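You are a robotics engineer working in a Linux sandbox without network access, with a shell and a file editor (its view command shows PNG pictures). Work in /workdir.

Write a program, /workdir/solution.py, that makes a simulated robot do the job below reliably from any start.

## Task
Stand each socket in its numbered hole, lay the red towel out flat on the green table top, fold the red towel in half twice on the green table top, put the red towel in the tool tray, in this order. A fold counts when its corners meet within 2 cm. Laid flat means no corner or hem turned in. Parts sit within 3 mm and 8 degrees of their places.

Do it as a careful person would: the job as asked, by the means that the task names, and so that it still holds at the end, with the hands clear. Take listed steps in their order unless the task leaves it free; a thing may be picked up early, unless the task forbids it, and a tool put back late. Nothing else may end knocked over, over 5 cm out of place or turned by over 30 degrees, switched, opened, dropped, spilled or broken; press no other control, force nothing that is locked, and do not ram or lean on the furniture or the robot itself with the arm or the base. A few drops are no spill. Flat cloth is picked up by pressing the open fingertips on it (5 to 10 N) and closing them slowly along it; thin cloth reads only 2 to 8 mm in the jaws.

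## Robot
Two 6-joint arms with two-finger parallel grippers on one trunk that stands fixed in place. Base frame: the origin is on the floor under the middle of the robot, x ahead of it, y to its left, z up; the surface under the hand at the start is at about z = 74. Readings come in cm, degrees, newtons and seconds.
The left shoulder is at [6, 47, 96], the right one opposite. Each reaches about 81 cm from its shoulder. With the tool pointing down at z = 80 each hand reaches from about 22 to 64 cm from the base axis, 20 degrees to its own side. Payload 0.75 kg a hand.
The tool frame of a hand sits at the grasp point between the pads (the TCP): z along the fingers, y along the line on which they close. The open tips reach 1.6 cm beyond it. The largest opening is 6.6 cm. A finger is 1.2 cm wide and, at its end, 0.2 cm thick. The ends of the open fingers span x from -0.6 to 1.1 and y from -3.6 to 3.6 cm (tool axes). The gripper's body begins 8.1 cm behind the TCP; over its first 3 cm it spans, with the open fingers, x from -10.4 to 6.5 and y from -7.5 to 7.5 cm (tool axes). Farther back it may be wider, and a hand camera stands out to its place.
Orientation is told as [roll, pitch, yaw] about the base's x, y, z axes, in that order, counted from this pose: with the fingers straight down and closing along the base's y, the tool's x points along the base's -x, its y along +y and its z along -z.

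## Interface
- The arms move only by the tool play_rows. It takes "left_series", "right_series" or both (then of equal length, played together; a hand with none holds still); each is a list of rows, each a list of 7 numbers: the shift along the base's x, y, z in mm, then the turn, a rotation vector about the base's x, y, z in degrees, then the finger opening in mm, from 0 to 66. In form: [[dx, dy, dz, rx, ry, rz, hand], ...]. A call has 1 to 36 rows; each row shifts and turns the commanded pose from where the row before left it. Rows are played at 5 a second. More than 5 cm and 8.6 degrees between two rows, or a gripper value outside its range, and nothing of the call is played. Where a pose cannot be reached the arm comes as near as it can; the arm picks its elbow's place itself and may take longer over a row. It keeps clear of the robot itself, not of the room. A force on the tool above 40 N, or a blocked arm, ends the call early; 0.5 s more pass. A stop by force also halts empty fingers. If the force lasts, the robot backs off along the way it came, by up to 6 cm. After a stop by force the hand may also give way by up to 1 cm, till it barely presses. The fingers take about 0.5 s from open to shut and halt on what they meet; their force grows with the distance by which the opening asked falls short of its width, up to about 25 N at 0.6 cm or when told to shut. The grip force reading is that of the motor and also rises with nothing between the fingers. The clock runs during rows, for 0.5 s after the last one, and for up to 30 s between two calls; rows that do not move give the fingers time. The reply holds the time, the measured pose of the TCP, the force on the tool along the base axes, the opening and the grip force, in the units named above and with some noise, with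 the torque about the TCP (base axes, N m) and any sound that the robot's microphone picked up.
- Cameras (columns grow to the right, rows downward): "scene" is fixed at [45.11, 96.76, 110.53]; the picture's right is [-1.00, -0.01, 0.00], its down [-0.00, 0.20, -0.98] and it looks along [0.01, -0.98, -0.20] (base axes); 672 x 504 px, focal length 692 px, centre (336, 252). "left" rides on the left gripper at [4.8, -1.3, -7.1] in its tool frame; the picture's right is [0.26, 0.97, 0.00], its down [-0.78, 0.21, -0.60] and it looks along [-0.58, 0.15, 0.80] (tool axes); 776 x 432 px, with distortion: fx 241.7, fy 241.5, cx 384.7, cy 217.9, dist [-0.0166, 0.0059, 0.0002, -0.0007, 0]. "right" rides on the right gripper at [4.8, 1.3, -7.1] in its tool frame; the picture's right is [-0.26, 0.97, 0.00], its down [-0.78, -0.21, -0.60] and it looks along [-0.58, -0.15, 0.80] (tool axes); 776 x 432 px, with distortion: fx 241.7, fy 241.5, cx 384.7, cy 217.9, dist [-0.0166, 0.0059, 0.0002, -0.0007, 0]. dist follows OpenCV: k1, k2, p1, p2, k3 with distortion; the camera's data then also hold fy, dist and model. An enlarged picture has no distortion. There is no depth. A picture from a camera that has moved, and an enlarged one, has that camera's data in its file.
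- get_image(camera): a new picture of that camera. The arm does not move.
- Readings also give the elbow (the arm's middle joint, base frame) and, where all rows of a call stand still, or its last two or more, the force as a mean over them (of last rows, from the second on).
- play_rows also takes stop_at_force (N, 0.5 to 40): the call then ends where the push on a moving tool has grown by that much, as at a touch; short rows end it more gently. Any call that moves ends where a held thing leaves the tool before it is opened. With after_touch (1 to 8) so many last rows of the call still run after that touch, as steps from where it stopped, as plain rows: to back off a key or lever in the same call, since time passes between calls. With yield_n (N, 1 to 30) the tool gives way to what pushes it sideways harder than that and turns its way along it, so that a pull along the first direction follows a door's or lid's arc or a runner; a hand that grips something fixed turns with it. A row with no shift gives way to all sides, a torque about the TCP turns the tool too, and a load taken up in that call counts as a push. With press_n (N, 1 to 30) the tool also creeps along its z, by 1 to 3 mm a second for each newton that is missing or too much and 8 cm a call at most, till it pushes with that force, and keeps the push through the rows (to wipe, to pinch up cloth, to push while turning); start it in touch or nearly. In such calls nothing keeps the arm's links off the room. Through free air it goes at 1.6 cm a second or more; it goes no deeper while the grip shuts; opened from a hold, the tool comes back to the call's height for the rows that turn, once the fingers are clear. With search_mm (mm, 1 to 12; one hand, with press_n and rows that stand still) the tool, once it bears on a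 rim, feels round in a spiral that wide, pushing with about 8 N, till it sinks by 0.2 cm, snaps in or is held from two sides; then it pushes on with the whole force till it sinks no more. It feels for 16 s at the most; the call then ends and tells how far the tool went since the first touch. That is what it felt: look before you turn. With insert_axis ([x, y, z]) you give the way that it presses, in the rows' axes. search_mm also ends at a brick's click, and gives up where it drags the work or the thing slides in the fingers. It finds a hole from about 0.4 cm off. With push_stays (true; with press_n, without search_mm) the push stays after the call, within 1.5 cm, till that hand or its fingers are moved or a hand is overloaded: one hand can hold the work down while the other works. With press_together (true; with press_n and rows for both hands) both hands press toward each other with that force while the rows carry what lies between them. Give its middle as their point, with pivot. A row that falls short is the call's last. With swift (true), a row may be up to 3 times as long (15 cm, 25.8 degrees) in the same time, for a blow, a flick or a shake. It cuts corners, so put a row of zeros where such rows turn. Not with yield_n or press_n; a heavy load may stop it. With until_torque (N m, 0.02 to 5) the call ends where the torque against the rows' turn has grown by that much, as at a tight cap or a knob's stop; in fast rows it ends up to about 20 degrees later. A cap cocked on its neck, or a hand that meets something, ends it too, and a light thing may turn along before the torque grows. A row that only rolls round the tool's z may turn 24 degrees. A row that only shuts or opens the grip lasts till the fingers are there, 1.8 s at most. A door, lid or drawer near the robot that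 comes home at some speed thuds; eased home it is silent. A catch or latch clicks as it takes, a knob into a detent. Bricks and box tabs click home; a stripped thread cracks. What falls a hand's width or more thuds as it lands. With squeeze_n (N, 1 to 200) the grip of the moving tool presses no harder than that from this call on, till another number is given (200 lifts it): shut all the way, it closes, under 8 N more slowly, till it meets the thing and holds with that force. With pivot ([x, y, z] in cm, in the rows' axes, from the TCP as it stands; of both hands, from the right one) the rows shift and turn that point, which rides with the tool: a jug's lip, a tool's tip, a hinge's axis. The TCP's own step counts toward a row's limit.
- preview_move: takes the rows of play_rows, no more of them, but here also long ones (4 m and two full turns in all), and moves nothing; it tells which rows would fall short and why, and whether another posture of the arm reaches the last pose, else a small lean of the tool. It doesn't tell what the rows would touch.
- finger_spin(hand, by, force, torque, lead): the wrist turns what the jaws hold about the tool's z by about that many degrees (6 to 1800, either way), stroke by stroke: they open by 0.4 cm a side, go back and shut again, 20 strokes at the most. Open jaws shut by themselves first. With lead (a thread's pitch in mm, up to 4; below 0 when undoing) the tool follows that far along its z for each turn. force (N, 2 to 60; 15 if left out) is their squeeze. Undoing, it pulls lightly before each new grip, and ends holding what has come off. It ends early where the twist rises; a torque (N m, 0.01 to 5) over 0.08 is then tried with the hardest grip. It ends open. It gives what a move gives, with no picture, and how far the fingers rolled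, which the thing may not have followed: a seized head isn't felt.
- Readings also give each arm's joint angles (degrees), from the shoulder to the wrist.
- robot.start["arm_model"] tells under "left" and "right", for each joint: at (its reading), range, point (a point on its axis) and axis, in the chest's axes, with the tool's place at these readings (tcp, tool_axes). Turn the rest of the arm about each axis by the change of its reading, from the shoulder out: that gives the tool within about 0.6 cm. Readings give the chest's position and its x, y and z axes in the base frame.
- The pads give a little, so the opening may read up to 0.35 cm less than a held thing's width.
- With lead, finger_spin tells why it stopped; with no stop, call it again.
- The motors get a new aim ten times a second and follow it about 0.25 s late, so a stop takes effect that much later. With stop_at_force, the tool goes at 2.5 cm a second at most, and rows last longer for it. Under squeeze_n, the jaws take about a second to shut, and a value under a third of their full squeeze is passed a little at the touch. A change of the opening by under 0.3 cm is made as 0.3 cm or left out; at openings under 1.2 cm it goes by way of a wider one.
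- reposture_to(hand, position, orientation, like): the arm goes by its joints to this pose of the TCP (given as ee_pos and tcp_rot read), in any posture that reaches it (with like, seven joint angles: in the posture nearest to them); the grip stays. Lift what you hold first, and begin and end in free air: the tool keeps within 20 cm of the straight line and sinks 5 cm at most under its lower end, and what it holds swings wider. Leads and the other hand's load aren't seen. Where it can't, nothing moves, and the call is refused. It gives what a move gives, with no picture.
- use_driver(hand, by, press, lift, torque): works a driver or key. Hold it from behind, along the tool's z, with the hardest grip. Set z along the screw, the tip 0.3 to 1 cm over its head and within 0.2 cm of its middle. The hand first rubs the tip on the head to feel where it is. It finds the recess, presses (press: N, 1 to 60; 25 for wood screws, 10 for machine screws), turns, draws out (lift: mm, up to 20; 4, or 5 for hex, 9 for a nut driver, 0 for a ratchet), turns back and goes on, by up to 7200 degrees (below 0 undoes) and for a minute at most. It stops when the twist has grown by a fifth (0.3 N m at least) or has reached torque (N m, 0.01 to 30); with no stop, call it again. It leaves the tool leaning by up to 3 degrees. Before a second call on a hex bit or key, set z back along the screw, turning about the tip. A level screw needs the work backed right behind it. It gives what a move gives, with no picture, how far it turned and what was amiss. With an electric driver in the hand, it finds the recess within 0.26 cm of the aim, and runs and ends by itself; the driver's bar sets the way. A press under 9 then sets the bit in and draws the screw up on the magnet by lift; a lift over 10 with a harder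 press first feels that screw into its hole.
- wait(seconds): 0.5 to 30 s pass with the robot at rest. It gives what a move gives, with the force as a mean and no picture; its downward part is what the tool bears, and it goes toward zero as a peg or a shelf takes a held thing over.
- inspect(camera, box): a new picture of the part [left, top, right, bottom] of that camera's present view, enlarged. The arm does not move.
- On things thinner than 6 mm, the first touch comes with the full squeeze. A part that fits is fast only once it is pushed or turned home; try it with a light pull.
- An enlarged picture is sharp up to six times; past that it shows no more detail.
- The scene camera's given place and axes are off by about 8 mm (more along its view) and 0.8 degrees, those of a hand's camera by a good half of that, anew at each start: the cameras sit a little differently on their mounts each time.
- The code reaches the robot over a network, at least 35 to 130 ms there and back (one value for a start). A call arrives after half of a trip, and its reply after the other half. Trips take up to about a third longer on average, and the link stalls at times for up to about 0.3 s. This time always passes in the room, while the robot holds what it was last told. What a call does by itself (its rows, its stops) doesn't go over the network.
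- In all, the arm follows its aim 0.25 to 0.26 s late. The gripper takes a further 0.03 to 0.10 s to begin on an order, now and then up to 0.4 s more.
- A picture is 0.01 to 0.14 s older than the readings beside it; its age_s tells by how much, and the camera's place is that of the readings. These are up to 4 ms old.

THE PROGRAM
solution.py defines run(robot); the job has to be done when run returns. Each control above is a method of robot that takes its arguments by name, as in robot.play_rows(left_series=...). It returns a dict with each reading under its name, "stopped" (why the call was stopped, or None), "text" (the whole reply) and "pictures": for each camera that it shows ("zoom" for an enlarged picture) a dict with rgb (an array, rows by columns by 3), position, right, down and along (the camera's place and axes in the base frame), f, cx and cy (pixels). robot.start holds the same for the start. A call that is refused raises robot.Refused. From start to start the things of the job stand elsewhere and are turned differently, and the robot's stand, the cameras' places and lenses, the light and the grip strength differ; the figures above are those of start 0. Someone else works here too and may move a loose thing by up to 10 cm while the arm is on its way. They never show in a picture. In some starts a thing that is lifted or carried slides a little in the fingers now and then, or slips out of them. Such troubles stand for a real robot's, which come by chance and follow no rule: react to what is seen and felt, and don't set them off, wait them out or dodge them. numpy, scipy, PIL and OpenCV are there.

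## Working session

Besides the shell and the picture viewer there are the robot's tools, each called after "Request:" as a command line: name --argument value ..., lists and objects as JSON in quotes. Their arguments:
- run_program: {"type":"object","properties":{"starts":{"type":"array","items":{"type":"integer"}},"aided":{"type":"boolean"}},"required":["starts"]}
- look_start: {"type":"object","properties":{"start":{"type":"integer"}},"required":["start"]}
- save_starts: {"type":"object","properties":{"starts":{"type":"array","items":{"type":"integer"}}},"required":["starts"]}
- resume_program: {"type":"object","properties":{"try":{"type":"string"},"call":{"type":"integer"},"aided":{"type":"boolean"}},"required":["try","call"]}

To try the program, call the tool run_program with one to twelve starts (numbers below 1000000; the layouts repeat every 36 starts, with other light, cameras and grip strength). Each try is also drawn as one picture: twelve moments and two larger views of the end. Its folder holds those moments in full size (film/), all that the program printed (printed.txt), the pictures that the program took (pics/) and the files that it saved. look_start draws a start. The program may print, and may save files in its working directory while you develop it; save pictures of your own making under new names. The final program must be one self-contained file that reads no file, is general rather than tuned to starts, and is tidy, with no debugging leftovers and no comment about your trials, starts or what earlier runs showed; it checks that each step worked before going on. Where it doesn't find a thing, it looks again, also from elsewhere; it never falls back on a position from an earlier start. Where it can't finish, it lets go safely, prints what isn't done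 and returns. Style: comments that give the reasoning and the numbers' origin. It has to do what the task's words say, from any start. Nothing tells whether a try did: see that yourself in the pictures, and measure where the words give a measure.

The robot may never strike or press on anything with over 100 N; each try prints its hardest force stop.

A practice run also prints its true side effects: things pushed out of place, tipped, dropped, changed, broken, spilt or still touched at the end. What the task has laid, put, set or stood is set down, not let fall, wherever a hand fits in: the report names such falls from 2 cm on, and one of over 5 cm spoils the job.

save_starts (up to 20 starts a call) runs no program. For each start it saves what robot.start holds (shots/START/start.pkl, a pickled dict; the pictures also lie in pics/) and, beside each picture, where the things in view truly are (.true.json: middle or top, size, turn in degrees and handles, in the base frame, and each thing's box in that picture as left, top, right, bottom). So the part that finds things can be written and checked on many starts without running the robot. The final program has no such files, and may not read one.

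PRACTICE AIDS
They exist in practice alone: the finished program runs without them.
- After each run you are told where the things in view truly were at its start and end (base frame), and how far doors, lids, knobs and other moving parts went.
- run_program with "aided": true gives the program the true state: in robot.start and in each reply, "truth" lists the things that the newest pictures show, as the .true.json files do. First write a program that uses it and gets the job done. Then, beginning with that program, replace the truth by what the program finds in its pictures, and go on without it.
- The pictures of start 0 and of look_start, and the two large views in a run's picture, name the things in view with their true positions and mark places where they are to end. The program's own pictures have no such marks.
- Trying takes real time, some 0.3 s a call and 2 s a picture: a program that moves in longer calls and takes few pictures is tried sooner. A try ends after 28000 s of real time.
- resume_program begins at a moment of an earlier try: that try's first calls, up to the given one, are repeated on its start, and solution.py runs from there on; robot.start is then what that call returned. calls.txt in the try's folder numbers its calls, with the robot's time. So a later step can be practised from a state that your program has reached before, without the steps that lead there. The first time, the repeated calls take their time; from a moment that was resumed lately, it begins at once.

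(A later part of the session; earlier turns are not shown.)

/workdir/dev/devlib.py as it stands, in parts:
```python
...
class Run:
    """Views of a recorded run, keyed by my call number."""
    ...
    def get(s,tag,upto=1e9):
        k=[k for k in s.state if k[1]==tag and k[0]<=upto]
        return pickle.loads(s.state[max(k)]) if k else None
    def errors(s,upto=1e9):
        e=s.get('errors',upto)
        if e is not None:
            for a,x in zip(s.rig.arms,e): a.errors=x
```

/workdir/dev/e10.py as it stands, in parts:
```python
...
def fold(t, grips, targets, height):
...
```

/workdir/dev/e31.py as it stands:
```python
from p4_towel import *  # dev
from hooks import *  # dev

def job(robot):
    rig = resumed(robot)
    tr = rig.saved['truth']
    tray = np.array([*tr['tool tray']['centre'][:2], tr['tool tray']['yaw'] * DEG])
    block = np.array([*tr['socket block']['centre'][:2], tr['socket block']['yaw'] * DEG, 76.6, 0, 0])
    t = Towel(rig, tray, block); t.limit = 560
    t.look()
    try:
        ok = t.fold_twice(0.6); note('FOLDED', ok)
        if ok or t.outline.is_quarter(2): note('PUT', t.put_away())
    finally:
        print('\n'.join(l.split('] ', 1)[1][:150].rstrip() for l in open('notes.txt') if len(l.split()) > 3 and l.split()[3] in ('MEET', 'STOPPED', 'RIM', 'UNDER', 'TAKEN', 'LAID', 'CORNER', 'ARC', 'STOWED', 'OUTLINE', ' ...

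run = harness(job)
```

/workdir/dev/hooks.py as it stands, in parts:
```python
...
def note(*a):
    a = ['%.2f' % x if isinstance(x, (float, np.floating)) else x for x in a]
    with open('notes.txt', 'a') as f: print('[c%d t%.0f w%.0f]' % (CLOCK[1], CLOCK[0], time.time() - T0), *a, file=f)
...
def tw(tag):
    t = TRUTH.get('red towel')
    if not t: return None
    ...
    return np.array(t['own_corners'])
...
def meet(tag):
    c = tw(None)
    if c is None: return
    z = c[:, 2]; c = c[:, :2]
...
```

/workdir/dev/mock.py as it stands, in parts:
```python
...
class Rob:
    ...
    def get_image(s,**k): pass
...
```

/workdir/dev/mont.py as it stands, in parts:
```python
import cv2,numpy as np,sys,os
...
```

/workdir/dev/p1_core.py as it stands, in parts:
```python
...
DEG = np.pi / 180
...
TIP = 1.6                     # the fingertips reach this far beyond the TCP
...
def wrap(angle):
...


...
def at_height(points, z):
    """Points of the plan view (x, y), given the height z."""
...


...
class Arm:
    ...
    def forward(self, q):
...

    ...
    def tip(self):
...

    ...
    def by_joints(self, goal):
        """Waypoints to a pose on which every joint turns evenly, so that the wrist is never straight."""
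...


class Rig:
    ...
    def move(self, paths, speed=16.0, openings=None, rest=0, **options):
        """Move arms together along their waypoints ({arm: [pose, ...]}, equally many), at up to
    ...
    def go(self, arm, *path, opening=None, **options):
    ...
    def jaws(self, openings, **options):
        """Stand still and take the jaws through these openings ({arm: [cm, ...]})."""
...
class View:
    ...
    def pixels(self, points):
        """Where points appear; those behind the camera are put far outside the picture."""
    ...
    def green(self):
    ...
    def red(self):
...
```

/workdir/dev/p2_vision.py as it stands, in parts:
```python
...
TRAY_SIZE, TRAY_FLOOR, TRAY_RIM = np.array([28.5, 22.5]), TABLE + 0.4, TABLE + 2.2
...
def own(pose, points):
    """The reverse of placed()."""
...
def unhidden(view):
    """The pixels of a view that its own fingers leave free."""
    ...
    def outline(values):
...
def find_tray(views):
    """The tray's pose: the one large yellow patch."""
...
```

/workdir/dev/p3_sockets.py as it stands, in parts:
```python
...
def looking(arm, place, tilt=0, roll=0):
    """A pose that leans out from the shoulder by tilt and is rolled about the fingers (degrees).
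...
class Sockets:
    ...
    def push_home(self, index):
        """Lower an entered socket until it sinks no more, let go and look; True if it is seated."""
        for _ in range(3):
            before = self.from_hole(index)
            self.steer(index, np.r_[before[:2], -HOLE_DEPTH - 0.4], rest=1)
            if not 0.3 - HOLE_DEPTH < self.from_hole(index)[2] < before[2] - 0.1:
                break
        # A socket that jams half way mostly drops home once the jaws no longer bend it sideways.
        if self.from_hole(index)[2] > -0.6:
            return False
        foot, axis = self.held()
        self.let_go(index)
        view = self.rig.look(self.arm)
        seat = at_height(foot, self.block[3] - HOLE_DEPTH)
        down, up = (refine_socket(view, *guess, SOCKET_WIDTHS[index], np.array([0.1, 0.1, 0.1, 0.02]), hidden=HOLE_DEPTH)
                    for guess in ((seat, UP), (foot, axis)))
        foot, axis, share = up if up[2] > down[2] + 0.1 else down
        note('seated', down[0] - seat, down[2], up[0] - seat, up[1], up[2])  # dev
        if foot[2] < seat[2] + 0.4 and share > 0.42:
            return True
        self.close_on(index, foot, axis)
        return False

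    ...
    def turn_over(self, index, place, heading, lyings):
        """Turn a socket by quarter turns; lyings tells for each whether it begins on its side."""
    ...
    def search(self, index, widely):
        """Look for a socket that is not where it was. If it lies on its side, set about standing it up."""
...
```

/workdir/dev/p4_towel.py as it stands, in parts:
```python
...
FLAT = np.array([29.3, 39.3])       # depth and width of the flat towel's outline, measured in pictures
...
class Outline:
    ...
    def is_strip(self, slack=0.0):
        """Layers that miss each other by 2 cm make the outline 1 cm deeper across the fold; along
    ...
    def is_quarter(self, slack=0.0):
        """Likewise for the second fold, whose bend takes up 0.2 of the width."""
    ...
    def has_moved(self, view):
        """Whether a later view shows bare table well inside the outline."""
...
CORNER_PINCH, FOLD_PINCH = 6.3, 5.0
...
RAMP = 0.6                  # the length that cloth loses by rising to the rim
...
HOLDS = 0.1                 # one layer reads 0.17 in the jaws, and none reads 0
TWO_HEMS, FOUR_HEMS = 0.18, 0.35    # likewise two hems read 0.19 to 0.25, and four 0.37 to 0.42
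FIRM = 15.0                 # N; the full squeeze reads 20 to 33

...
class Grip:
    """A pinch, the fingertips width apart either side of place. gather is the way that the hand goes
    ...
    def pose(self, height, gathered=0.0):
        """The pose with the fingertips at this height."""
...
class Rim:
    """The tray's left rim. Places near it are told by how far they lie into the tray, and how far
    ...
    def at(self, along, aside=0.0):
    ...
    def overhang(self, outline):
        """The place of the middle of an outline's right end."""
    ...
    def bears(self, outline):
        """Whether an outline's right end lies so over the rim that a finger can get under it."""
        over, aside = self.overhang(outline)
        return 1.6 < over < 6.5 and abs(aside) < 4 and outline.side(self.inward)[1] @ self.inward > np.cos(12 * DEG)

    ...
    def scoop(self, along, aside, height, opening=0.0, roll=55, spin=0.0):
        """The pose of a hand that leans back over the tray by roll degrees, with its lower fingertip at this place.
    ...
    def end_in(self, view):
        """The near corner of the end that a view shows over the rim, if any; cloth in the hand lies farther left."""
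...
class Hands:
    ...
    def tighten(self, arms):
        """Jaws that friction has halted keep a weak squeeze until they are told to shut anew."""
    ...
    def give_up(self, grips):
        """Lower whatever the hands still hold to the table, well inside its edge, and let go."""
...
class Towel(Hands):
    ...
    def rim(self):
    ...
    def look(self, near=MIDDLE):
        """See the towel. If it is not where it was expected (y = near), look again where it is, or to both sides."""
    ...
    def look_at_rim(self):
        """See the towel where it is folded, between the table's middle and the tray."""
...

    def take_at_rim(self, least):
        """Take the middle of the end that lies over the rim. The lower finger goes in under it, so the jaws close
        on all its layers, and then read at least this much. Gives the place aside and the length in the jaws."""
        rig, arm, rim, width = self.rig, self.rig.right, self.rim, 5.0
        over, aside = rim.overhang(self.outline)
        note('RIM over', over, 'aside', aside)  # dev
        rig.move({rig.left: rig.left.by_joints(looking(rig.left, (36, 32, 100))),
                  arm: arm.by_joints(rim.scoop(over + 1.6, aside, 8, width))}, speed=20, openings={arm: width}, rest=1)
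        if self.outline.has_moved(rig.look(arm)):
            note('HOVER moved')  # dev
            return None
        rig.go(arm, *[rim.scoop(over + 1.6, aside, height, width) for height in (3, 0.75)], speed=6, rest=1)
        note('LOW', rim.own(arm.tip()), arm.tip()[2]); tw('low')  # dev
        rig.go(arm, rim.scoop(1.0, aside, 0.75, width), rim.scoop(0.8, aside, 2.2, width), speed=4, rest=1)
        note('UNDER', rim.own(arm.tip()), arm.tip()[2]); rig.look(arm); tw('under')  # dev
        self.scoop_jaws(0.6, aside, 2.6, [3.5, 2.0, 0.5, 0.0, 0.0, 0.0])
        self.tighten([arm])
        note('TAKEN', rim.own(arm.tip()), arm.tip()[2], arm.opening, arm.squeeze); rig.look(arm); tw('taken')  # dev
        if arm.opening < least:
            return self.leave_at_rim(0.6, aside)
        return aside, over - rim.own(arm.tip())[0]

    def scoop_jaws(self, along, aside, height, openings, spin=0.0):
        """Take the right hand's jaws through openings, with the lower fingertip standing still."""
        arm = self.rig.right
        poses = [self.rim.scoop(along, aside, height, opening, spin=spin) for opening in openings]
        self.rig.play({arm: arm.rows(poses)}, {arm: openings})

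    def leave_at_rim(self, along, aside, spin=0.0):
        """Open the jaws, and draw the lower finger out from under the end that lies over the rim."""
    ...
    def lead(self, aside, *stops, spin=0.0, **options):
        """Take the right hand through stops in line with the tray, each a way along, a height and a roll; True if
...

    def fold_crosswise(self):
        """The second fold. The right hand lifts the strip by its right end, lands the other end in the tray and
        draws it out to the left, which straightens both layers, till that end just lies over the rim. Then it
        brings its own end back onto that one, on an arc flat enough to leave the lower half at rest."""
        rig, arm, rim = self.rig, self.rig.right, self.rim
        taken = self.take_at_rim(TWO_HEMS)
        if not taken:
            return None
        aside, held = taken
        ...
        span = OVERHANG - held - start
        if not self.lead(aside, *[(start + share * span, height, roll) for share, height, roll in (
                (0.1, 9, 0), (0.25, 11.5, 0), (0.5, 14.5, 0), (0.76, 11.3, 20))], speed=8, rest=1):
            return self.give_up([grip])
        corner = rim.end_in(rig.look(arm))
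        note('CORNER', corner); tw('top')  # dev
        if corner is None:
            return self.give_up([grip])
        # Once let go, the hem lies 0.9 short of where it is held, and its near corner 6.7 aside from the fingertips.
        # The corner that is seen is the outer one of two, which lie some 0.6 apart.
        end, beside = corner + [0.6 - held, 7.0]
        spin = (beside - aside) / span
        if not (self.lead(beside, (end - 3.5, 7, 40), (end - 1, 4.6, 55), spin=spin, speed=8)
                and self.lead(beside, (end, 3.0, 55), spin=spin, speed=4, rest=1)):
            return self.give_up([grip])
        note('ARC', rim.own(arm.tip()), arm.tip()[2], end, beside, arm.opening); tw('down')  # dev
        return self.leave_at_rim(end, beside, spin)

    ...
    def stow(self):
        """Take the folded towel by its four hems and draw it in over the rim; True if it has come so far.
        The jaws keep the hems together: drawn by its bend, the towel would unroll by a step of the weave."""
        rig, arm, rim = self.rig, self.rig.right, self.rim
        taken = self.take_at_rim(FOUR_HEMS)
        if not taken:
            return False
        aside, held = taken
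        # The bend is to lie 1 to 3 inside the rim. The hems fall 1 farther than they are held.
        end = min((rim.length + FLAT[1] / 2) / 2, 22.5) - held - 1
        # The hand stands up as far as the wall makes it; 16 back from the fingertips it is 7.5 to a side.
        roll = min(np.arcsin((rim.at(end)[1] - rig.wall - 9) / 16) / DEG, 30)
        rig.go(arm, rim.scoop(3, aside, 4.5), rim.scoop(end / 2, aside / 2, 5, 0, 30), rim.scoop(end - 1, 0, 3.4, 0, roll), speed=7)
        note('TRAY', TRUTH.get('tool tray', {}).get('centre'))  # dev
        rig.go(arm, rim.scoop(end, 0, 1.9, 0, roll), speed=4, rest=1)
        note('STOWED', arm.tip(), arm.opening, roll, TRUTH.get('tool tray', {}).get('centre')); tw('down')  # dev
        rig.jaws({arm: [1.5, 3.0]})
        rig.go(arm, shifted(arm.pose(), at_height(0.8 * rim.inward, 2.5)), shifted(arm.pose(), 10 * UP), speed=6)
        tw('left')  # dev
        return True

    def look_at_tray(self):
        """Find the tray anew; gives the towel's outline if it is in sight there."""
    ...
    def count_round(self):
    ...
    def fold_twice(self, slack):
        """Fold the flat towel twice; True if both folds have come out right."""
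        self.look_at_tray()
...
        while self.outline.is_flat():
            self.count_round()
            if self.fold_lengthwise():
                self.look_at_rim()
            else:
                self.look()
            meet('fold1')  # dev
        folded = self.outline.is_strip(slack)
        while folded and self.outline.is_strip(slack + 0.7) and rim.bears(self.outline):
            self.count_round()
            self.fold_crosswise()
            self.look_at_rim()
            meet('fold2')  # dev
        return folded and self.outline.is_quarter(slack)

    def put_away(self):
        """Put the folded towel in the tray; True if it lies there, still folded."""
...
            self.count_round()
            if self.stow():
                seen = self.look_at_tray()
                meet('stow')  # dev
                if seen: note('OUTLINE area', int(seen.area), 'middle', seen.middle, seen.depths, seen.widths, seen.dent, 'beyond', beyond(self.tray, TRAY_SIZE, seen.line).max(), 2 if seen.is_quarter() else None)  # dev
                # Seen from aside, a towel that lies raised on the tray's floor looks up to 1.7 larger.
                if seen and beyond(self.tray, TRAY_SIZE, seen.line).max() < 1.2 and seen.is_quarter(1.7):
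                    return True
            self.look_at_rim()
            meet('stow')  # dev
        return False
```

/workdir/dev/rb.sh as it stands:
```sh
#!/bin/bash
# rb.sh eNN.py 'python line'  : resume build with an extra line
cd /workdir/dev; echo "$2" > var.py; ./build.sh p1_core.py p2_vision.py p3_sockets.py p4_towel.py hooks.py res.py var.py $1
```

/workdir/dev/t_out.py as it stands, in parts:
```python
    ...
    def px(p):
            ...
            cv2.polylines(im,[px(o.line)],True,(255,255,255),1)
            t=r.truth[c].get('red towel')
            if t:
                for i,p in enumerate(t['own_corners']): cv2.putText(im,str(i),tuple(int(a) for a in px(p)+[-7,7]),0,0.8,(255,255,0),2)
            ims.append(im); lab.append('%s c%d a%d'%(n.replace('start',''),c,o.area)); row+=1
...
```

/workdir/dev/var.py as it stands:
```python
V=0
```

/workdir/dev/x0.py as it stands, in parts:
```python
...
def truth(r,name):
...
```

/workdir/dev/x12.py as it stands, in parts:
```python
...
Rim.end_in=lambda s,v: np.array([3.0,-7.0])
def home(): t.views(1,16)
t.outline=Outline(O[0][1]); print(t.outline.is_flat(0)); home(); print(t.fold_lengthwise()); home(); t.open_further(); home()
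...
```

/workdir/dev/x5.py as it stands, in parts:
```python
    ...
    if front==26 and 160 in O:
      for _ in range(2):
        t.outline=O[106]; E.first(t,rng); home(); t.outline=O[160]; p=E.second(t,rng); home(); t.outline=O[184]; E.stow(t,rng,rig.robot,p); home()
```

View /workdir/v/a.jpg

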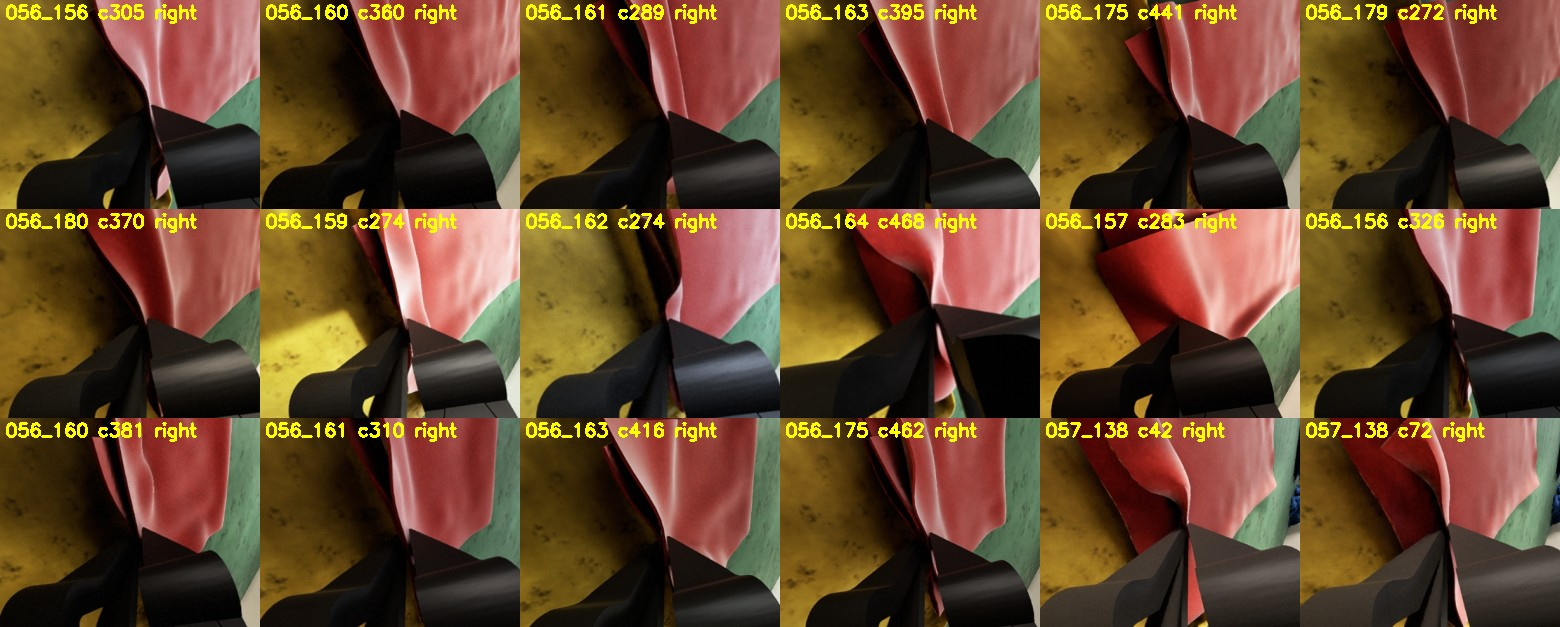

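```bash
cd /workdir/dev; sed -n '/^def find_tray/,/^def [a-z_]*(/p' p2_vision.py | head -70; sed -n '/^def tray_views/,/^def /p' p3_sockets.py p2_vision.py | head -30; cat > t_tr.py <<'E'
from t_out import *
import re
np.set_printoptions(precision=2, suppress=True, linewidth=200)
for n in ['056_start%d'%s for s in (156,160,161,163,175,179,180,159,162,164,157)]+['057_start138']:
    r=Run(n); txt=open(r.d+'/notes.txt').read()
    c1=int(re.search(r'\[c(\d+) [^\]]*\] FOLD1',txt).group(1)); ks=[k for k in r.V if k<=c1]
    def tr(c): t=r.truth[c]['tool tray']; return np.array([*t['centre'][:2],t['yaw']*DEG])
    views=[r.V[k] for k in ks[-3:]]; est=find_tray(views); R0=Rim(tr(c1),-63.6); out=[n[9:],'est',R0.own(Rim(est,-63.6).middle),'%.1f'%(wrap(Rim(est,-63.6).heading-R0.heading)/DEG)]
    for m in list(re.finditer(r'\[c(\d+) [^\]]*\] RIM over (\S+)',txt))[:2]:
        c=int(m.group(1)); vs=[r.V[k] for k in r.V if k<=c][-4:]; e2=find_tray([v for v in vs if v.arm.name=='right'])
        out+=['| moved',R0.own(Rim(tr(c),-63.6).middle),'est2',None if e2 is None else Rim(tr(c),-63.6).own(Rim(e2,-63.6).middle)]
    print(*out)
E
python3 t_tr.py
```

```text
def find_tray(views):
    """The tray's pose: the one large yellow patch."""
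    plan = Plan(BENCH_LOW, BENCH_HIGH, 0.3)
    votes = 0
    for view in views:
        hue, saturation, value = view.colours()
        yellow = (hue > 36) & (hue < 62) & (saturation > 0.55) & (value > 0.08)
        votes += view.from_above(plan, TRAY_RIM, np.float32(yellow) - view.green()) * view.sees(plan, TRAY_RIM, 2.0)

    def pattern(points):
        outside = beyond(np.zeros(3), TRAY_SIZE, points)
        return ((outside < 0) * 2.0 - (outside < 2)) / (outside < 0).sum()

    tray, score = best_match(plan, np.clip(votes, -1, 1), pattern, 21, np.arange(0, 180, 3) * DEG)
    note('find_tray', tray, score)  # dev
    return tray if score > 0.5 else None


def find_wall(views):
def tray_views(rig, tray):
    """Three views of where the tray was last seen, or else of the table's right end."""
    middle = np.array([42, rig.wall + 17]) if tray is None else tray[:2]
    rig.jaws({rig.right: [FULL_OPEN]})
    return look_from(rig, [(at_height(middle + shift, 93), tilt, roll)
                           for shift, tilt, roll in (((6, 2), -25, 0), ((-2, 4), -15, -25), ((9, -3), -20, 20))])


# ---------------------------------------------------------------------------- the sockets

TILTS = np.array([15, 20, 25, 30, 35, 40]) * DEG     # beyond 40 the camera comes down on the sockets
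HEADINGS = np.arange(-90, 91, 10) * DEG
# The fingers cross a socket's axis 0.6 below its top and end 0.8 beyond it. That leaves them
# half a cm over the block when the socket is home.
GRIP_HEIGHT = SOCKET_HEIGHT - 0.6
JAW_PLAY = 2.6              # the jaws come down this much wider than a socket
CARRY_HEIGHT = 81.2         # of a carried socket's foot: the arm may sag by 1.8, and sockets reach to 78.8
EASY_REACH = 66.5           # from the shoulder; with a tilt of 35 degrees this leaves 4 cm in hand
# Where to aim in turn, outward and sideways from a hole's middle. Chamfer and play catch a socket
# within 0.15, and a picture tells distance worse than direction.
HOLE_AIMS = [(0, 0), (-0.13, 0), (0.13, 0), (0, 0.12), (0, -0.12), (-0.26, 0), (0.26, 0), (0, 0)]
TURN_OVER = np.array([-32, 44]) * DEG       # the tilts at which bracket and camera still clear the tray's rim


def gripping(foot, axes):Traceback (most recent call last):
  File "/workdir/dev/t_tr.py", line 8, in <module>
    views=[r.V[k] for k in ks[-3:]]; est=find_tray(views); R0=Rim(tr(c1),-63.6); out=[n[9:],'est',R0.own(Rim(est,-63.6).middle),'%.1f'%(wrap(Rim(est,-63.6).heading-R0.heading)/DEG)]
                                         ~~~~~~~~~^^^^^^^
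  File "/workdir/dev/p2_vision.py", line 244, in find_tray
    note('find_tray', tray, score)  # dev
    ^^^^
NameError: name 'note' is not defined. Did you mean: 'None'?
```

```bash
cd /workdir/dev; sed -i 's/^import re$/import re, p2_vision; p2_vision.note=lambda *a: None/' t_tr.py; python3 t_tr.py; sed -n '/^def best_match/,/^def [a-z_]*(/p' p2_vision.py | head -40; grep -n "^TRAY\|^BENCH" p2_vision.py; python3 -c "
from devlib import *
r=Run('057_start138'); print(r.truth[30]['tool tray'], r.truth[30]['tray'])"
```

```text
156 est [ 0.61 -0.41] 1.0 | moved [0. 0.] est2 [ 0.61 -0.41] | moved [0. 0.] est2 [ 0.91 -0.39]
160 est [ 0.   -0.15] 1.0 | moved [0. 0.] est2 [ 0.3  -0.14] | moved [0.1 0. ] est2 [ 0.2  -0.15]
161 est [-0.5  0.8] -0.0 | moved [0. 0.] est2 [-0.5  0.8] | moved [0. 0.] est2 [-0.5  0.8]
163 est [ 0.3  -0.16] -1.0 | moved [0. 0.] est2 [ 0.3  -0.16] | moved [0.2 0.1] est2 [ 0.09 -0.25]
175 est [-0.59  0.84] 0.0 | moved [0. 0.] est2 [-0.59  0.84] | moved [0. 0.] est2 [-0.62  1.14]
179 est [ 0.6 -0.8] -0.0 | moved [0. 0.] est2 [ 0.9 -0.8]
180 est [0.28 0.42] 2.0 | moved [0. 0.] est2 [ 0.6  -0.17]
159 est [ 0.22 -0.14] -1.0 | moved [0. 0.] est2 [ 0.53 -0.43]
162 est [0.59 0.57] -1.0 | moved [0. 0.] est2 [0.6  0.27]
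164 est [ 0.27 -0.52] 0.0 | moved [0. 0.] est2 [-0.04 -0.8 ]
157 est [-0.21 -0.64] 1.0 | moved [0. 0.] est2 [ 0.08 -0.21] | moved [0. 0.] est2 [ 0.08 -0.21]
138 est [ 0.1  -0.15] -1.0 | moved [0. 0.] est2 [ 0.39 -0.46] | moved [0. 0.] est2 [ 0.39 -0.46]
def best_match(plan, image, pattern, radius, yaws):
    """The pose at which pattern(own points) agrees best with a plan view, and that score."""
    count = int(radius / plan.cell)
    grid = plan.cell * np.stack(np.mgrid[-count:count + 1, -count:count + 1], -1)
    best = (-np.inf, None)
    for yaw in yaws:
        kernel = pattern(own(np.array([0, 0, yaw]), grid)).astype(np.float32)
        score = cv2.filter2D(image.astype(np.float32), -1, kernel, borderType=cv2.BORDER_CONSTANT)
        if score.max() > best[0]:
            best = score.max(), np.r_[plan.place(np.unravel_index(score.argmax(), score.shape)), yaw]
    return best[1], best[0]


def block_points(block, points):
13:TRAY_SIZE, TRAY_FLOOR, TRAY_RIM = np.array([28.5, 22.5]), TABLE + 0.4, TABLE + 2.2
17:BENCH_LOW, BENCH_HIGH = (20, -70), (95, 45)
{'name': 'tool tray', 'centre': [40.5, -48.0, 75.1], 'size': [28.5, 22.5, 2.2], 'yaw': -89.0, 'tilt': 0, 'foot_top_z': [74.0, 76.2]} {'name': 'tray', 'top': [40.5, -48.0, 74.4], 'size': [27.9, 21.9], 'yaw': -89.0}
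```

```bash
cd /workdir/dev; cat > t_tr2.py <<'E'
from t_out import *
import re, p2_vision; p2_vision.note=lambda *a: None
np.set_printoptions(precision=2, suppress=True, linewidth=200)
def edge(view,rim,mask,level,asides,alongs):
    pts=np.array([[rim.at(a,s) for a in alongs] for s in asides]); px=view.pixels(at_height(pts,level)).astype(np.float32)
    return cv2.remap(np.float32(mask),px,None,cv2.INTER_LINEAR)
for n in ['056_start%d'%s for s in (156,160,161,163,175,179,180,159,162,164,157)]+['057_start138']:
    r=Run(n); txt=open(r.d+'/notes.txt').read()
    c1=int(re.search(r'\[c(\d+) [^\]]*\] FOLD1',txt).group(1)); ks=[k for k in r.V if k<=c1]
    def tr(c): t=r.truth[c]['tool tray']; return np.array([*t['centre'][:2],t['yaw']*DEG])
    views=[r.V[k] for k in ks[-3:]]; est=find_tray(views); R0=Rim(tr(c1),-63.6); out=[n[9:],'est',R0.own(Rim(est,-63.6).middle)[:1]]
    A=np.arange(-2,2,0.05); S=np.arange(-8,8.1,1)
    for v in views:
        g=edge(v,R0,v.green(),TRAY_RIM,S,A); free=edge(v,R0,unhidden(v),TRAY_RIM,S,A).min(1)>0.99
        e=-2+g.sum(1)*0.05; ok=free&(g[:,:5].mean(1)>0.9)
        out+=['%.2f/%.2f(%d)'%(np.median(e[ok]),np.std(e[ok]),ok.sum()) if ok.any() else None]
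    m=re.search(r'\[c(\d+) [^\]]*\] RIM over (\S+)',txt); c=int(m.group(1)); k=next(k for k in r.V if k>c); 
    C=np.array(r.truth[c]['red towel']['own_corners']); P=R0.own(C[:,:2]); out+=['true',P[P[:,0]>-6,0]]
    A=np.arange(-1,6,0.05)
    for v in [r.V[k] for k in r.V if k<=c and r.V[k].arm.name=='right'][-2:]+[r.V[k]]:
        S=np.array([-6,-3,0,3,6.]); g=edge(v,R0,v.red(),TRAY_RIM,S,A); free=edge(v,R0,unhidden(v),TRAY_RIM,S,A).min(1)>0.99
        out+=[np.round(np.where(free,-1+g.sum(1)*0.05,np.nan),1)]
    print(*out, R0.own(v.pose()[0][:2]))
E
python3 t_tr2.py
```

```text
156 est [0.61] 0.55/0.02(10) 0.55/0.02(7) 0.64/0.00(1) true [2.86 2.52] [3.  3.2 3.3 3.4 3.4] [3.  3.1 3.2 3.4 3.4] [3.5 3.7 nan nan nan] [ 8.66 -6.05]
160 est [0.] -0.11/0.04(11) -0.20/0.07(6) None true [2.28 2.17] [nan nan 2.7 2.8 2.9] [2.5 2.5 2.5 2.7 2.7] [2.3 2.5 2.8 nan nan] [ 7.82 -5.23]
161 est [-0.5] -0.38/0.03(11) -0.52/0.07(7) None true [2.55 2.25] [nan 2.2 2.  2.2 2.4] [2.2 1.9 1.7 2.  2.1] [2.3 2.5 2.7 nan nan] [ 6.88 -4.83]
163 est [0.3] 0.08/0.02(12) 0.05/0.05(7) None true [2.12 2.73] [nan 2.9 2.8 3.1 3.4] [2.5 2.6 2.5 2.7 3.2] [3.1 3.2 3.2 nan nan] [ 7.52 -6.04]
175 est [-0.59] -0.66/0.05(12) -0.79/0.05(8) -0.73/0.00(3) true [1.33 2.03] [1.4 1.8 1.9 2.3 2.5] [1.3 1.7 1.7 2.2 2.5] [1.9 2.2 2.4 nan nan] [ 7.55 -5.13]
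179 est [0.6] 0.46/0.05(12) 0.57/0.09(11) 0.64/0.02(4) true [1.95 2.15] [3.  3.1 3.4 3.7 3.6] [3.  3.  3.3 3.4 3.2] [2.5 3.  nan nan nan] [ 8.54 -6.94]
180 est [0.28] 0.06/0.02(12) 0.07/0.04(11) 0.14/0.02(2) true [2.31 2.39] [2.6 2.7 2.7 2.9 3. ] [2.5 2.6 2.5 2.7 2.8] [2.5 2.6 2.8 nan nan] [ 8.01 -4.93]
159 est [0.22] 0.29/0.04(11) 0.31/0.03(6) 0.42/0.00(1) true [1.59 2.18] [2.4 2.8 3.  3.2 3.5] [2.4 2.7 2.8 3.  3.3] [1.9 2.7 nan nan nan] [ 8.33 -5.8 ]
162 est [0.59] 0.41/0.02(11) 0.35/0.03(5) None true [1.9  1.98] [nan 2.9 2.8 3.1 3.5] [2.5 2.7 2.6 2.9 3.3] [2.6 2.8 3.3 nan nan] [ 7.88 -4.82]
164 est [0.27] 0.12/0.03(8) -0.01/0.03(8) None true [3.08 2.81] [nan nan 2.7 2.8 2.9] [2.5 2.4 2.4 2.4 2.6] [3.5 3.6 nan nan nan] [ 7.49 -4.3 ]
157 est [-0.21] -0.09/0.04(11) -0.19/0.06(7) None true [3.54 2.48] [nan 3.  2.8 3.3 2.7] [3.1 2.7 2.5 3.3 2. ] [3.8 3.6 nan nan nan] [ 8.3  -6.49]
138 est [0.1] 0.12/0.03(10) 0.12/0.05(8) None true [2.83 2.53] [nan 3.  3.2 3.3 3.6] [3.  2.7 2.9 3.  3.5] [3.6 3.8 nan nan nan] [ 9.19 -5.68]
```

```bash
cd /workdir/dev; cat > t_st.py <<'E'
from t_out import *
import re
np.set_printoptions(precision=2, suppress=True, linewidth=200)
ims=[];lab=[]
for n in sorted(glob.glob('../runs/05[2-9]_*')):
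    n=os.path.basename(n); txt=open('../runs/'+n+'/notes.txt').read()
    ms=list(re.finditer(r'\[c(\d+) [^\]]*\] TAKEN \[.*?\] \S+ (\S+)',txt))
    if not ms: continue
    r=Run(n); out=[n[:3]+n[9:]]
    for m in ms:
        c=int(m.group(1)); v=r.V.get(c+1)
        if v is None: continue
        place,axes=v.arm.forward(v.read+v.arm.errors[:6]); red=v.red(); res=[]
        for xs,outs,z in (((0.6,1.2),(-1.6,-0.8),TIP+0.6),((0.2,1.0),(-1.8,-1.0),TIP+0.8),((0.0,0.8),(-1.2,-0.8),TIP+0.6)):
            P=np.array([place+axes@[x,y,z] for x in np.linspace(*xs,5) for y in np.linspace(*outs,5)]); px=v.pixels(P).round().astype(int)
            res.append(int(red[px[:,1],px[:,0]].sum()))
        out+=['c%d %s'%(c,m.group(2)),res]
    print(*out)
print(px.min(0),px.max(0))
E
python3 t_st.py
```

```text
055138 c41 0.24 [0, 1, 0] c63 0.38 [0, 0, 0]
056156 c304 0.24 [0, 0, 0] c325 0.38 [0, 0, 0]
056157 c282 0.00 [25, 25, 25] c297 0.00 [25, 25, 25] c312 0.13 [25, 25, 25]
056159 c273 0.23 [0, 0, 0]
056160 c359 0.22 [0, 0, 0] c380 0.41 [4, 0, 1]
056161 c288 0.24 [0, 0, 0] c309 0.39 [0, 0, 0]
056162 c273 0.19 [0, 0, 0]
056163 c394 0.21 [0, 0, 0] c415 0.39 [0, 0, 0]
056164 c467 0.21 [24, 25, 24]
056175 c440 0.24 [1, 0, 0] c461 0.54 [8, 4, 7]
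056179 c271 0.22 [0, 0, 0]
056180 c369 0.20 [0, 0, 0]
057138 c41 0.17 [24, 25, 17] c56 0.17 [20, 22, 11] c71 0.21 [25, 25, 20]
[350 165] [365 184]
```

```bash
cd /workdir/dev; python3 - <<'E'
s=open('p4_towel.py').read()
def rep(a,b):
    global s
    assert s.count(a)==1,(s.count(a),a)
    s=s.replace(a,b)
rep("OVERHANG = 3.6              # an end that reaches this far over the rim stands clear of the tray's floor",
    "OVERHANG = 2.5              # an end that lies this far over the rim stands out level; from 3 on it droops")
rep("TWO_HEMS, FOUR_HEMS = 0.18, 0.35    # likewise two hems read 0.19 to 0.25, and four 0.37 to 0.42\n","")
rep("return 1.6 < over < 6.5 and","return 1.0 < over < 5 and")
a=s.index("    def take_at_rim(self"); b=s.index("    def scoop_jaws(self")
s=s[:a]+'''    def take_at_rim(self):
        """Take the middle of the end that lies over the rim. The lower finger goes in under it and up the tray's
        wall, which is 0.3 thick, so the jaws close on all its layers. Gives the place aside and the length in the jaws."""
        rig, arm, rim, width = self.rig, self.rig.right, self.rim, 5.0
        over, aside = rim.overhang(self.outline)
        note('RIM over', over, 'aside', aside)  # dev
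        rig.move({rig.left: rig.left.by_joints(looking(rig.left, (36, 32, 100))),
                  arm: arm.by_joints(rim.scoop(over + 1.8, aside, 8, width))}, speed=20, openings={arm: width}, rest=1)
        if self.outline.has_moved(rig.look(arm)):
            note('HOVER moved')  # dev
            return None
        rig.go(arm, *[rim.scoop(over + 1.8, aside, height, width) for height in (3, 0.7)], speed=6, rest=1)
        note('LOW', rim.own(arm.tip()), arm.tip()[2]); tw('low')  # dev
        rig.go(arm, rim.scoop(0.4, aside, 0.7, width), rim.scoop(0.4, aside, 2.3, width), speed=4, rest=1)
        note('UNDER', rim.own(arm.tip()), arm.tip()[2]); tw('under')  # dev
        self.scoop_jaws(0.2, aside, 2.6, [3.5, 2.0, 0.5, 0.0, 0.0, 0.0])
        self.tighten([arm])
        note('TAKEN', rim.own(arm.tip()), arm.tip()[2], arm.opening, arm.squeeze)  # dev
        if self.hem_stays(arm) or arm.opening < HOLDS:
            return self.leave_at_rim(0.4, aside)
        return aside, over - rim.own(arm.tip())[0]

    def hem_stays(self, arm):
        """Whether a layer has stayed under the lower finger: it then shows red right beside that fingertip."""
        view, (place, axes) = self.rig.look(arm), arm.pose()
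        beside = [place + axes @ [x, y, TIP + 0.8] for x in np.linspace(0.2, 1.0, 5) for y in np.linspace(-1.8, -1.0, 5)]
        columns, rows = view.pixels(np.array(beside)).round().astype(int).T
        note('BAND', view.red()[rows, columns].mean()); tw('taken')  # dev
        return view.red()[rows, columns].mean() > 0.5

'''+s[b:]
a=s.index("    def fold_crosswise(self"); b=s.index("        # Once let go, the hem lies")
s=s[:a]+'''    def turn_over(self, aside, length):
        """Lift the strip, of which this length hangs from the right hand, and land its free end in the tray.
        Drawn out to the left from there, both its layers trail straight. True if the hand still holds."""
        held = self.lead(aside, (0, 6, 50), (-4, 20, 15), (-2, length - 2, 0), (17, length + 3, 0), speed=12, rest=4)
        tw('hung'); self.rig.robot.get_image(camera='scene')  # dev
        return held and self.lead(aside, (10, length - 3, 0), (-12, length / 2 + 1, 0), speed=9)

    def draw_out(self, aside, start):
        """Draw the strip out till the hand is at start, and bring the hand most of the way back, on an arc flat
        enough to leave the lower half at rest. Gives the near corner of the free end, as seen from there."""
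        arm = self.rig.right
        held = self.lead(aside, (start + 5, 7, 0), speed=9) and self.lead(aside, (start, 4, 0), speed=4, rest=1)
        note('LAID', self.rim.own(arm.tip()), arm.tip()[2], start, arm.opening); tw('laid')  # dev
        arc = [(share * start, height, roll) for share, height, roll in ((0.9, 8.5, 0), (0.75, 11.5, 0), (0.5, 14, 0), (0.24, 11, 20))]
        return self.rim.end_in(self.rig.look(arm)) if held and self.lead(aside, *arc, speed=8, rest=1) else None

    def fold_crosswise(self):
        """The second fold. The right hand takes the strip's end from the rim, lays the other end there
        in its place, and brings its own end back onto that one."""
        arm, rim = self.rig.right, self.rim
        taken = self.take_at_rim()
        if not taken:
            return None
        aside, held = taken
        length, grip = FLAT[1] - held, Grip(arm, rim.at(0, aside), rim.heading)
        # Rising to the hand takes up 1.7 of the strip. An end that is left too long can be drawn out further.
        start = OVERHANG + RAMP + 1.7 - length
        corner = self.draw_out(aside, start) if self.turn_over(aside, length) else None
        note('CORNER', corner); tw('top')  # dev
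        if corner is not None and corner[0] > OVERHANG + 0.5:
            start -= corner[0] - OVERHANG + 0.1
            corner = self.draw_out(aside, start) if self.lead(aside, (start / 2, 14, 0), speed=9) else None
            note('CORNER', corner); tw('top')  # dev
        if corner is None:
            return self.give_up([grip])
'''+s[b:]
rep("spin = (beside - aside) / span","spin = (beside - aside) / (end - start)")
rep("self.take_at_rim(FOUR_HEMS)","self.take_at_rim()")
rep('''        while folded and self.outline.is_strip(slack + 0.7) and rim.bears(self.outline):
            self.count_round()
            self.fold_crosswise()
            self.look_at_rim()
            meet('fold2')  # dev
''','''        for _ in range(2):
            if folded and self.outline.is_strip(slack + 0.7) and self.rim.bears(self.outline):
                self.count_round()
                self.fold_crosswise()
                self.look_at_rim()
                meet('fold2')  # dev
''')
rep('''        self.look_at_tray()
        rim = self.rim
''','''        self.look_at_tray()
''')
rep('''        while self.outline.is_quarter(1.0) and self.rim.bears(self.outline):
            self.count_round()
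''','''        for _ in range(3):
            if not (self.outline.is_quarter(1.0) and self.rim.bears(self.outline)):
                break
            self.count_round()
''')
open('p4_towel.py','w').write(s)
E
sed -i "s/'LAID', 'CORNER'/'BAND', 'LAID', 'CORNER'/" e31.py; sed -i 's/^def home/Towel.hem_stays=lambda s,a: False\ndef home/' x12.py; python3 x12.py 2>&1 | tail -24 | cut -c1-200; ./rb.sh e31.py 'V=0'
```

```text
spread False 2 47 135
eased 35.00 46.17 0.25 0.25
True True
RIM over 2.65 aside -0.17
LOW [ 3.  -0.2] 76.75
UNDER [-1.  -0.2] 78.35
TAKEN [ 0.2 -0.2] 76.60 0.25 25
LAID [-32.1  -0.2] 78.00 -32.05 0.25
CORNER [ 3. -7.]
ARC [1.2 0. ] 77.00 1.15 0.00 0.25
PEEL left [0 1] [36.2  2.5]
pinch ('left', -1, 0, 0.25, 0.25, 25) 4.00 [(0.25, 25)]
TRAIL left
True True
RIM over 2.70 aside 0.12
LOW [3.1 0.1] 76.75
UNDER [-1.   0.1] 78.35
TAKEN [0.2 0.1] 76.60 0.25 25
TRAY None
STOWED [ 40.1 -52.9  75.9] 0.25 6.28 None
True
PEEL right [-1  0] [ 32.6 -20.4]
pinch ('right', 89, 0, 0.25, 0.25, 25) 4.00 [(0.25, 25)]
TRAIL right
2494 lines
```

Request:
resume_program --try "042_start138" --call 222 --aided true

```text
start 138: the program ran to its end; ended at 477 s after 100 calls; force stops 0; side effects: none; picture: runs/058_start138/film.png
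truly, at the start (base frame, cm): socket block middle [73.4, -47.4, 75.3], turned -149.0 degrees; thirteen millimetre socket middle [45.6, -54.9, 76.3], turned -89.0 degrees; seventeen millimetre socket middle [34.9, -39.5, 76.3], turned -89.0 degrees; nineteen millimetre socket middle [40.5, -47.5, 76.3], turned -89.0 degrees; twenty-two millimetre socket middle [35.1, -55.0, 76.3], turned -89.0 degrees; twenty-seven millimetre socket middle [45.4, -39.9, 76.3], turned -89.0 degrees; red towel middle [49.6, -17.1, 75.7], its own corners [[45.0, -16.1, 74.1], [45.7, -28.9, 77.6], [56.9, -27.4, 74.1], [55.6, -3.6, 74.1]], 30% lying open; green table top top [60.0, 7.7, 74.0], turned 90.0 degrees; tray top [40.5, -48.0, 74.4], turned -89.0 degrees; tool tray middle [40.5, -48.0, 75.1], turned -89.0 degrees
truly, at the end (base frame, cm): socket block middle [71.2, -47.6, 75.3], turned -145.0 degrees; thirteen millimetre socket middle [79.6, -42.7, 76.9], turned -25.0 degrees; seventeen millimetre socket middle [76.2, -45.1, 76.9], turned -37.0 degrees; nineteen millimetre socket middle [72.6, -47.6, 76.9], turned -139.0 degrees; twenty-two millimetre socket middle [68.7, -50.3, 76.9], turned -28.0 degrees; twenty-seven millimetre socket middle [64.4, -53.3, 76.9], turned -69.0 degrees; red towel middle [42.5, -26.8, 74.9], its own corners [[36.6, -33.7, 78.3], [36.9, -34.5, 77.7], [36.8, -36.5, 76.2], [37.0, -36.6, 76.0]], 24% lying open; green table top top [60.0, 7.7, 74.0], turned 90.0 degrees; tray top [40.5, -47.9, 74.4], turned -89.0 degrees; tool tray middle [40.5, -47.9, 75.1], turned -89.0 degrees
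OUTLINE area 1149 middle [44.23  3.35] [29.35 29.05] [39.3 39.5] 0.65 0
OUTLINE area 579 middle [ 40.42 -16.91] [14.84 15.01] [38.49 39.4 ] 0.71 1 over [ 1.95 -7.63  3.15  7.33]
MEET fold1 a [-0.4  0.1] [-0.4 -0.4] b [ -1.  -37.9] [ -1.  -38.4] max 38.41 z [77.  76.3 74.1 74.1]
RIM over 2.55 aside -0.15
UNDER [-0.92  0.06] 78.41
TAKEN [ 0.2  -0.28] 76.49 0.24 31.80
BAND 0.00
LAID [-32.07  -0.04] 77.87 -32.15 0.24
CORNER [ 2.25 -4.8 ]
ARC [0.41 2.21] 77.11 0.50 2.20 0.21
OUTLINE area 273 middle [ 42.11 -27.21] [15.19 14.73] [17.73 18.96] 0.48 2 over [ 2.49 -5.    2.65  9.73]
MEET fold2 a [-0.4 -0.2] [0.3 0. ] b [-0.2  1.7] [0.5 1.9] max 1.96 z [77.9 77.3 74.9 74.5]
FOLDED True
RIM over 2.57 aside 2.36
UNDER [-0.86  2.53] 78.44
TAKEN [-0.12  2.31] 76.72 0.24 31.80
BAND 1.00
OUTLINE area 273 middle [ 42.24 -27.03] [15.21 14.79] [17.62 18.96] 0.37 2 over [ 2.22 -4.81  2.47  9.98]
MEET stow a [-0.2  0.1] [ 0.2 -0.1] b [0.1 1.6] [0.5 1.4] max 1.60 z [78.1 77.5 74.7 74.5]
RIM over 2.34 aside 2.58
UNDER [-0.92  2.72] 78.51
TAKEN [0.01 2.56] 76.71 0.17 32.00
BAND 1.00
OUTLINE area 272 middle [ 42.31 -26.95] [15.22 14.69] [17.64 18.87] 0.44 2 over [ 2.25 -4.57  2.25 10.12]
MEET stow a [0.  0.4] [ 0.1 -0.1] b [0.2 1.6] [0.3 1.1] max 1.61 z [78.  77.4 74.8 74.5]
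RIM over 2.25 aside 2.78
UNDER [-0.88  2.94] 78.34
TAKEN [-0.1   2.68] 76.68 0.17 32.00
BAND 0.92
OUTLINE area 274 middle [ 42.41 -26.64] [15.28 14.62] [18.23 18.66] 0.45 2 over [ 2.6  -4.13  1.48 10.45]
MEET stow a [-0.3  0.8] [ 0.2 -0.1] b [-0.4  2.9] [0.1 2. ] max 2.93 z [78.3 77.7 76.2 76. ]
PUT False
calls 100 t 477.1 wall 606
```

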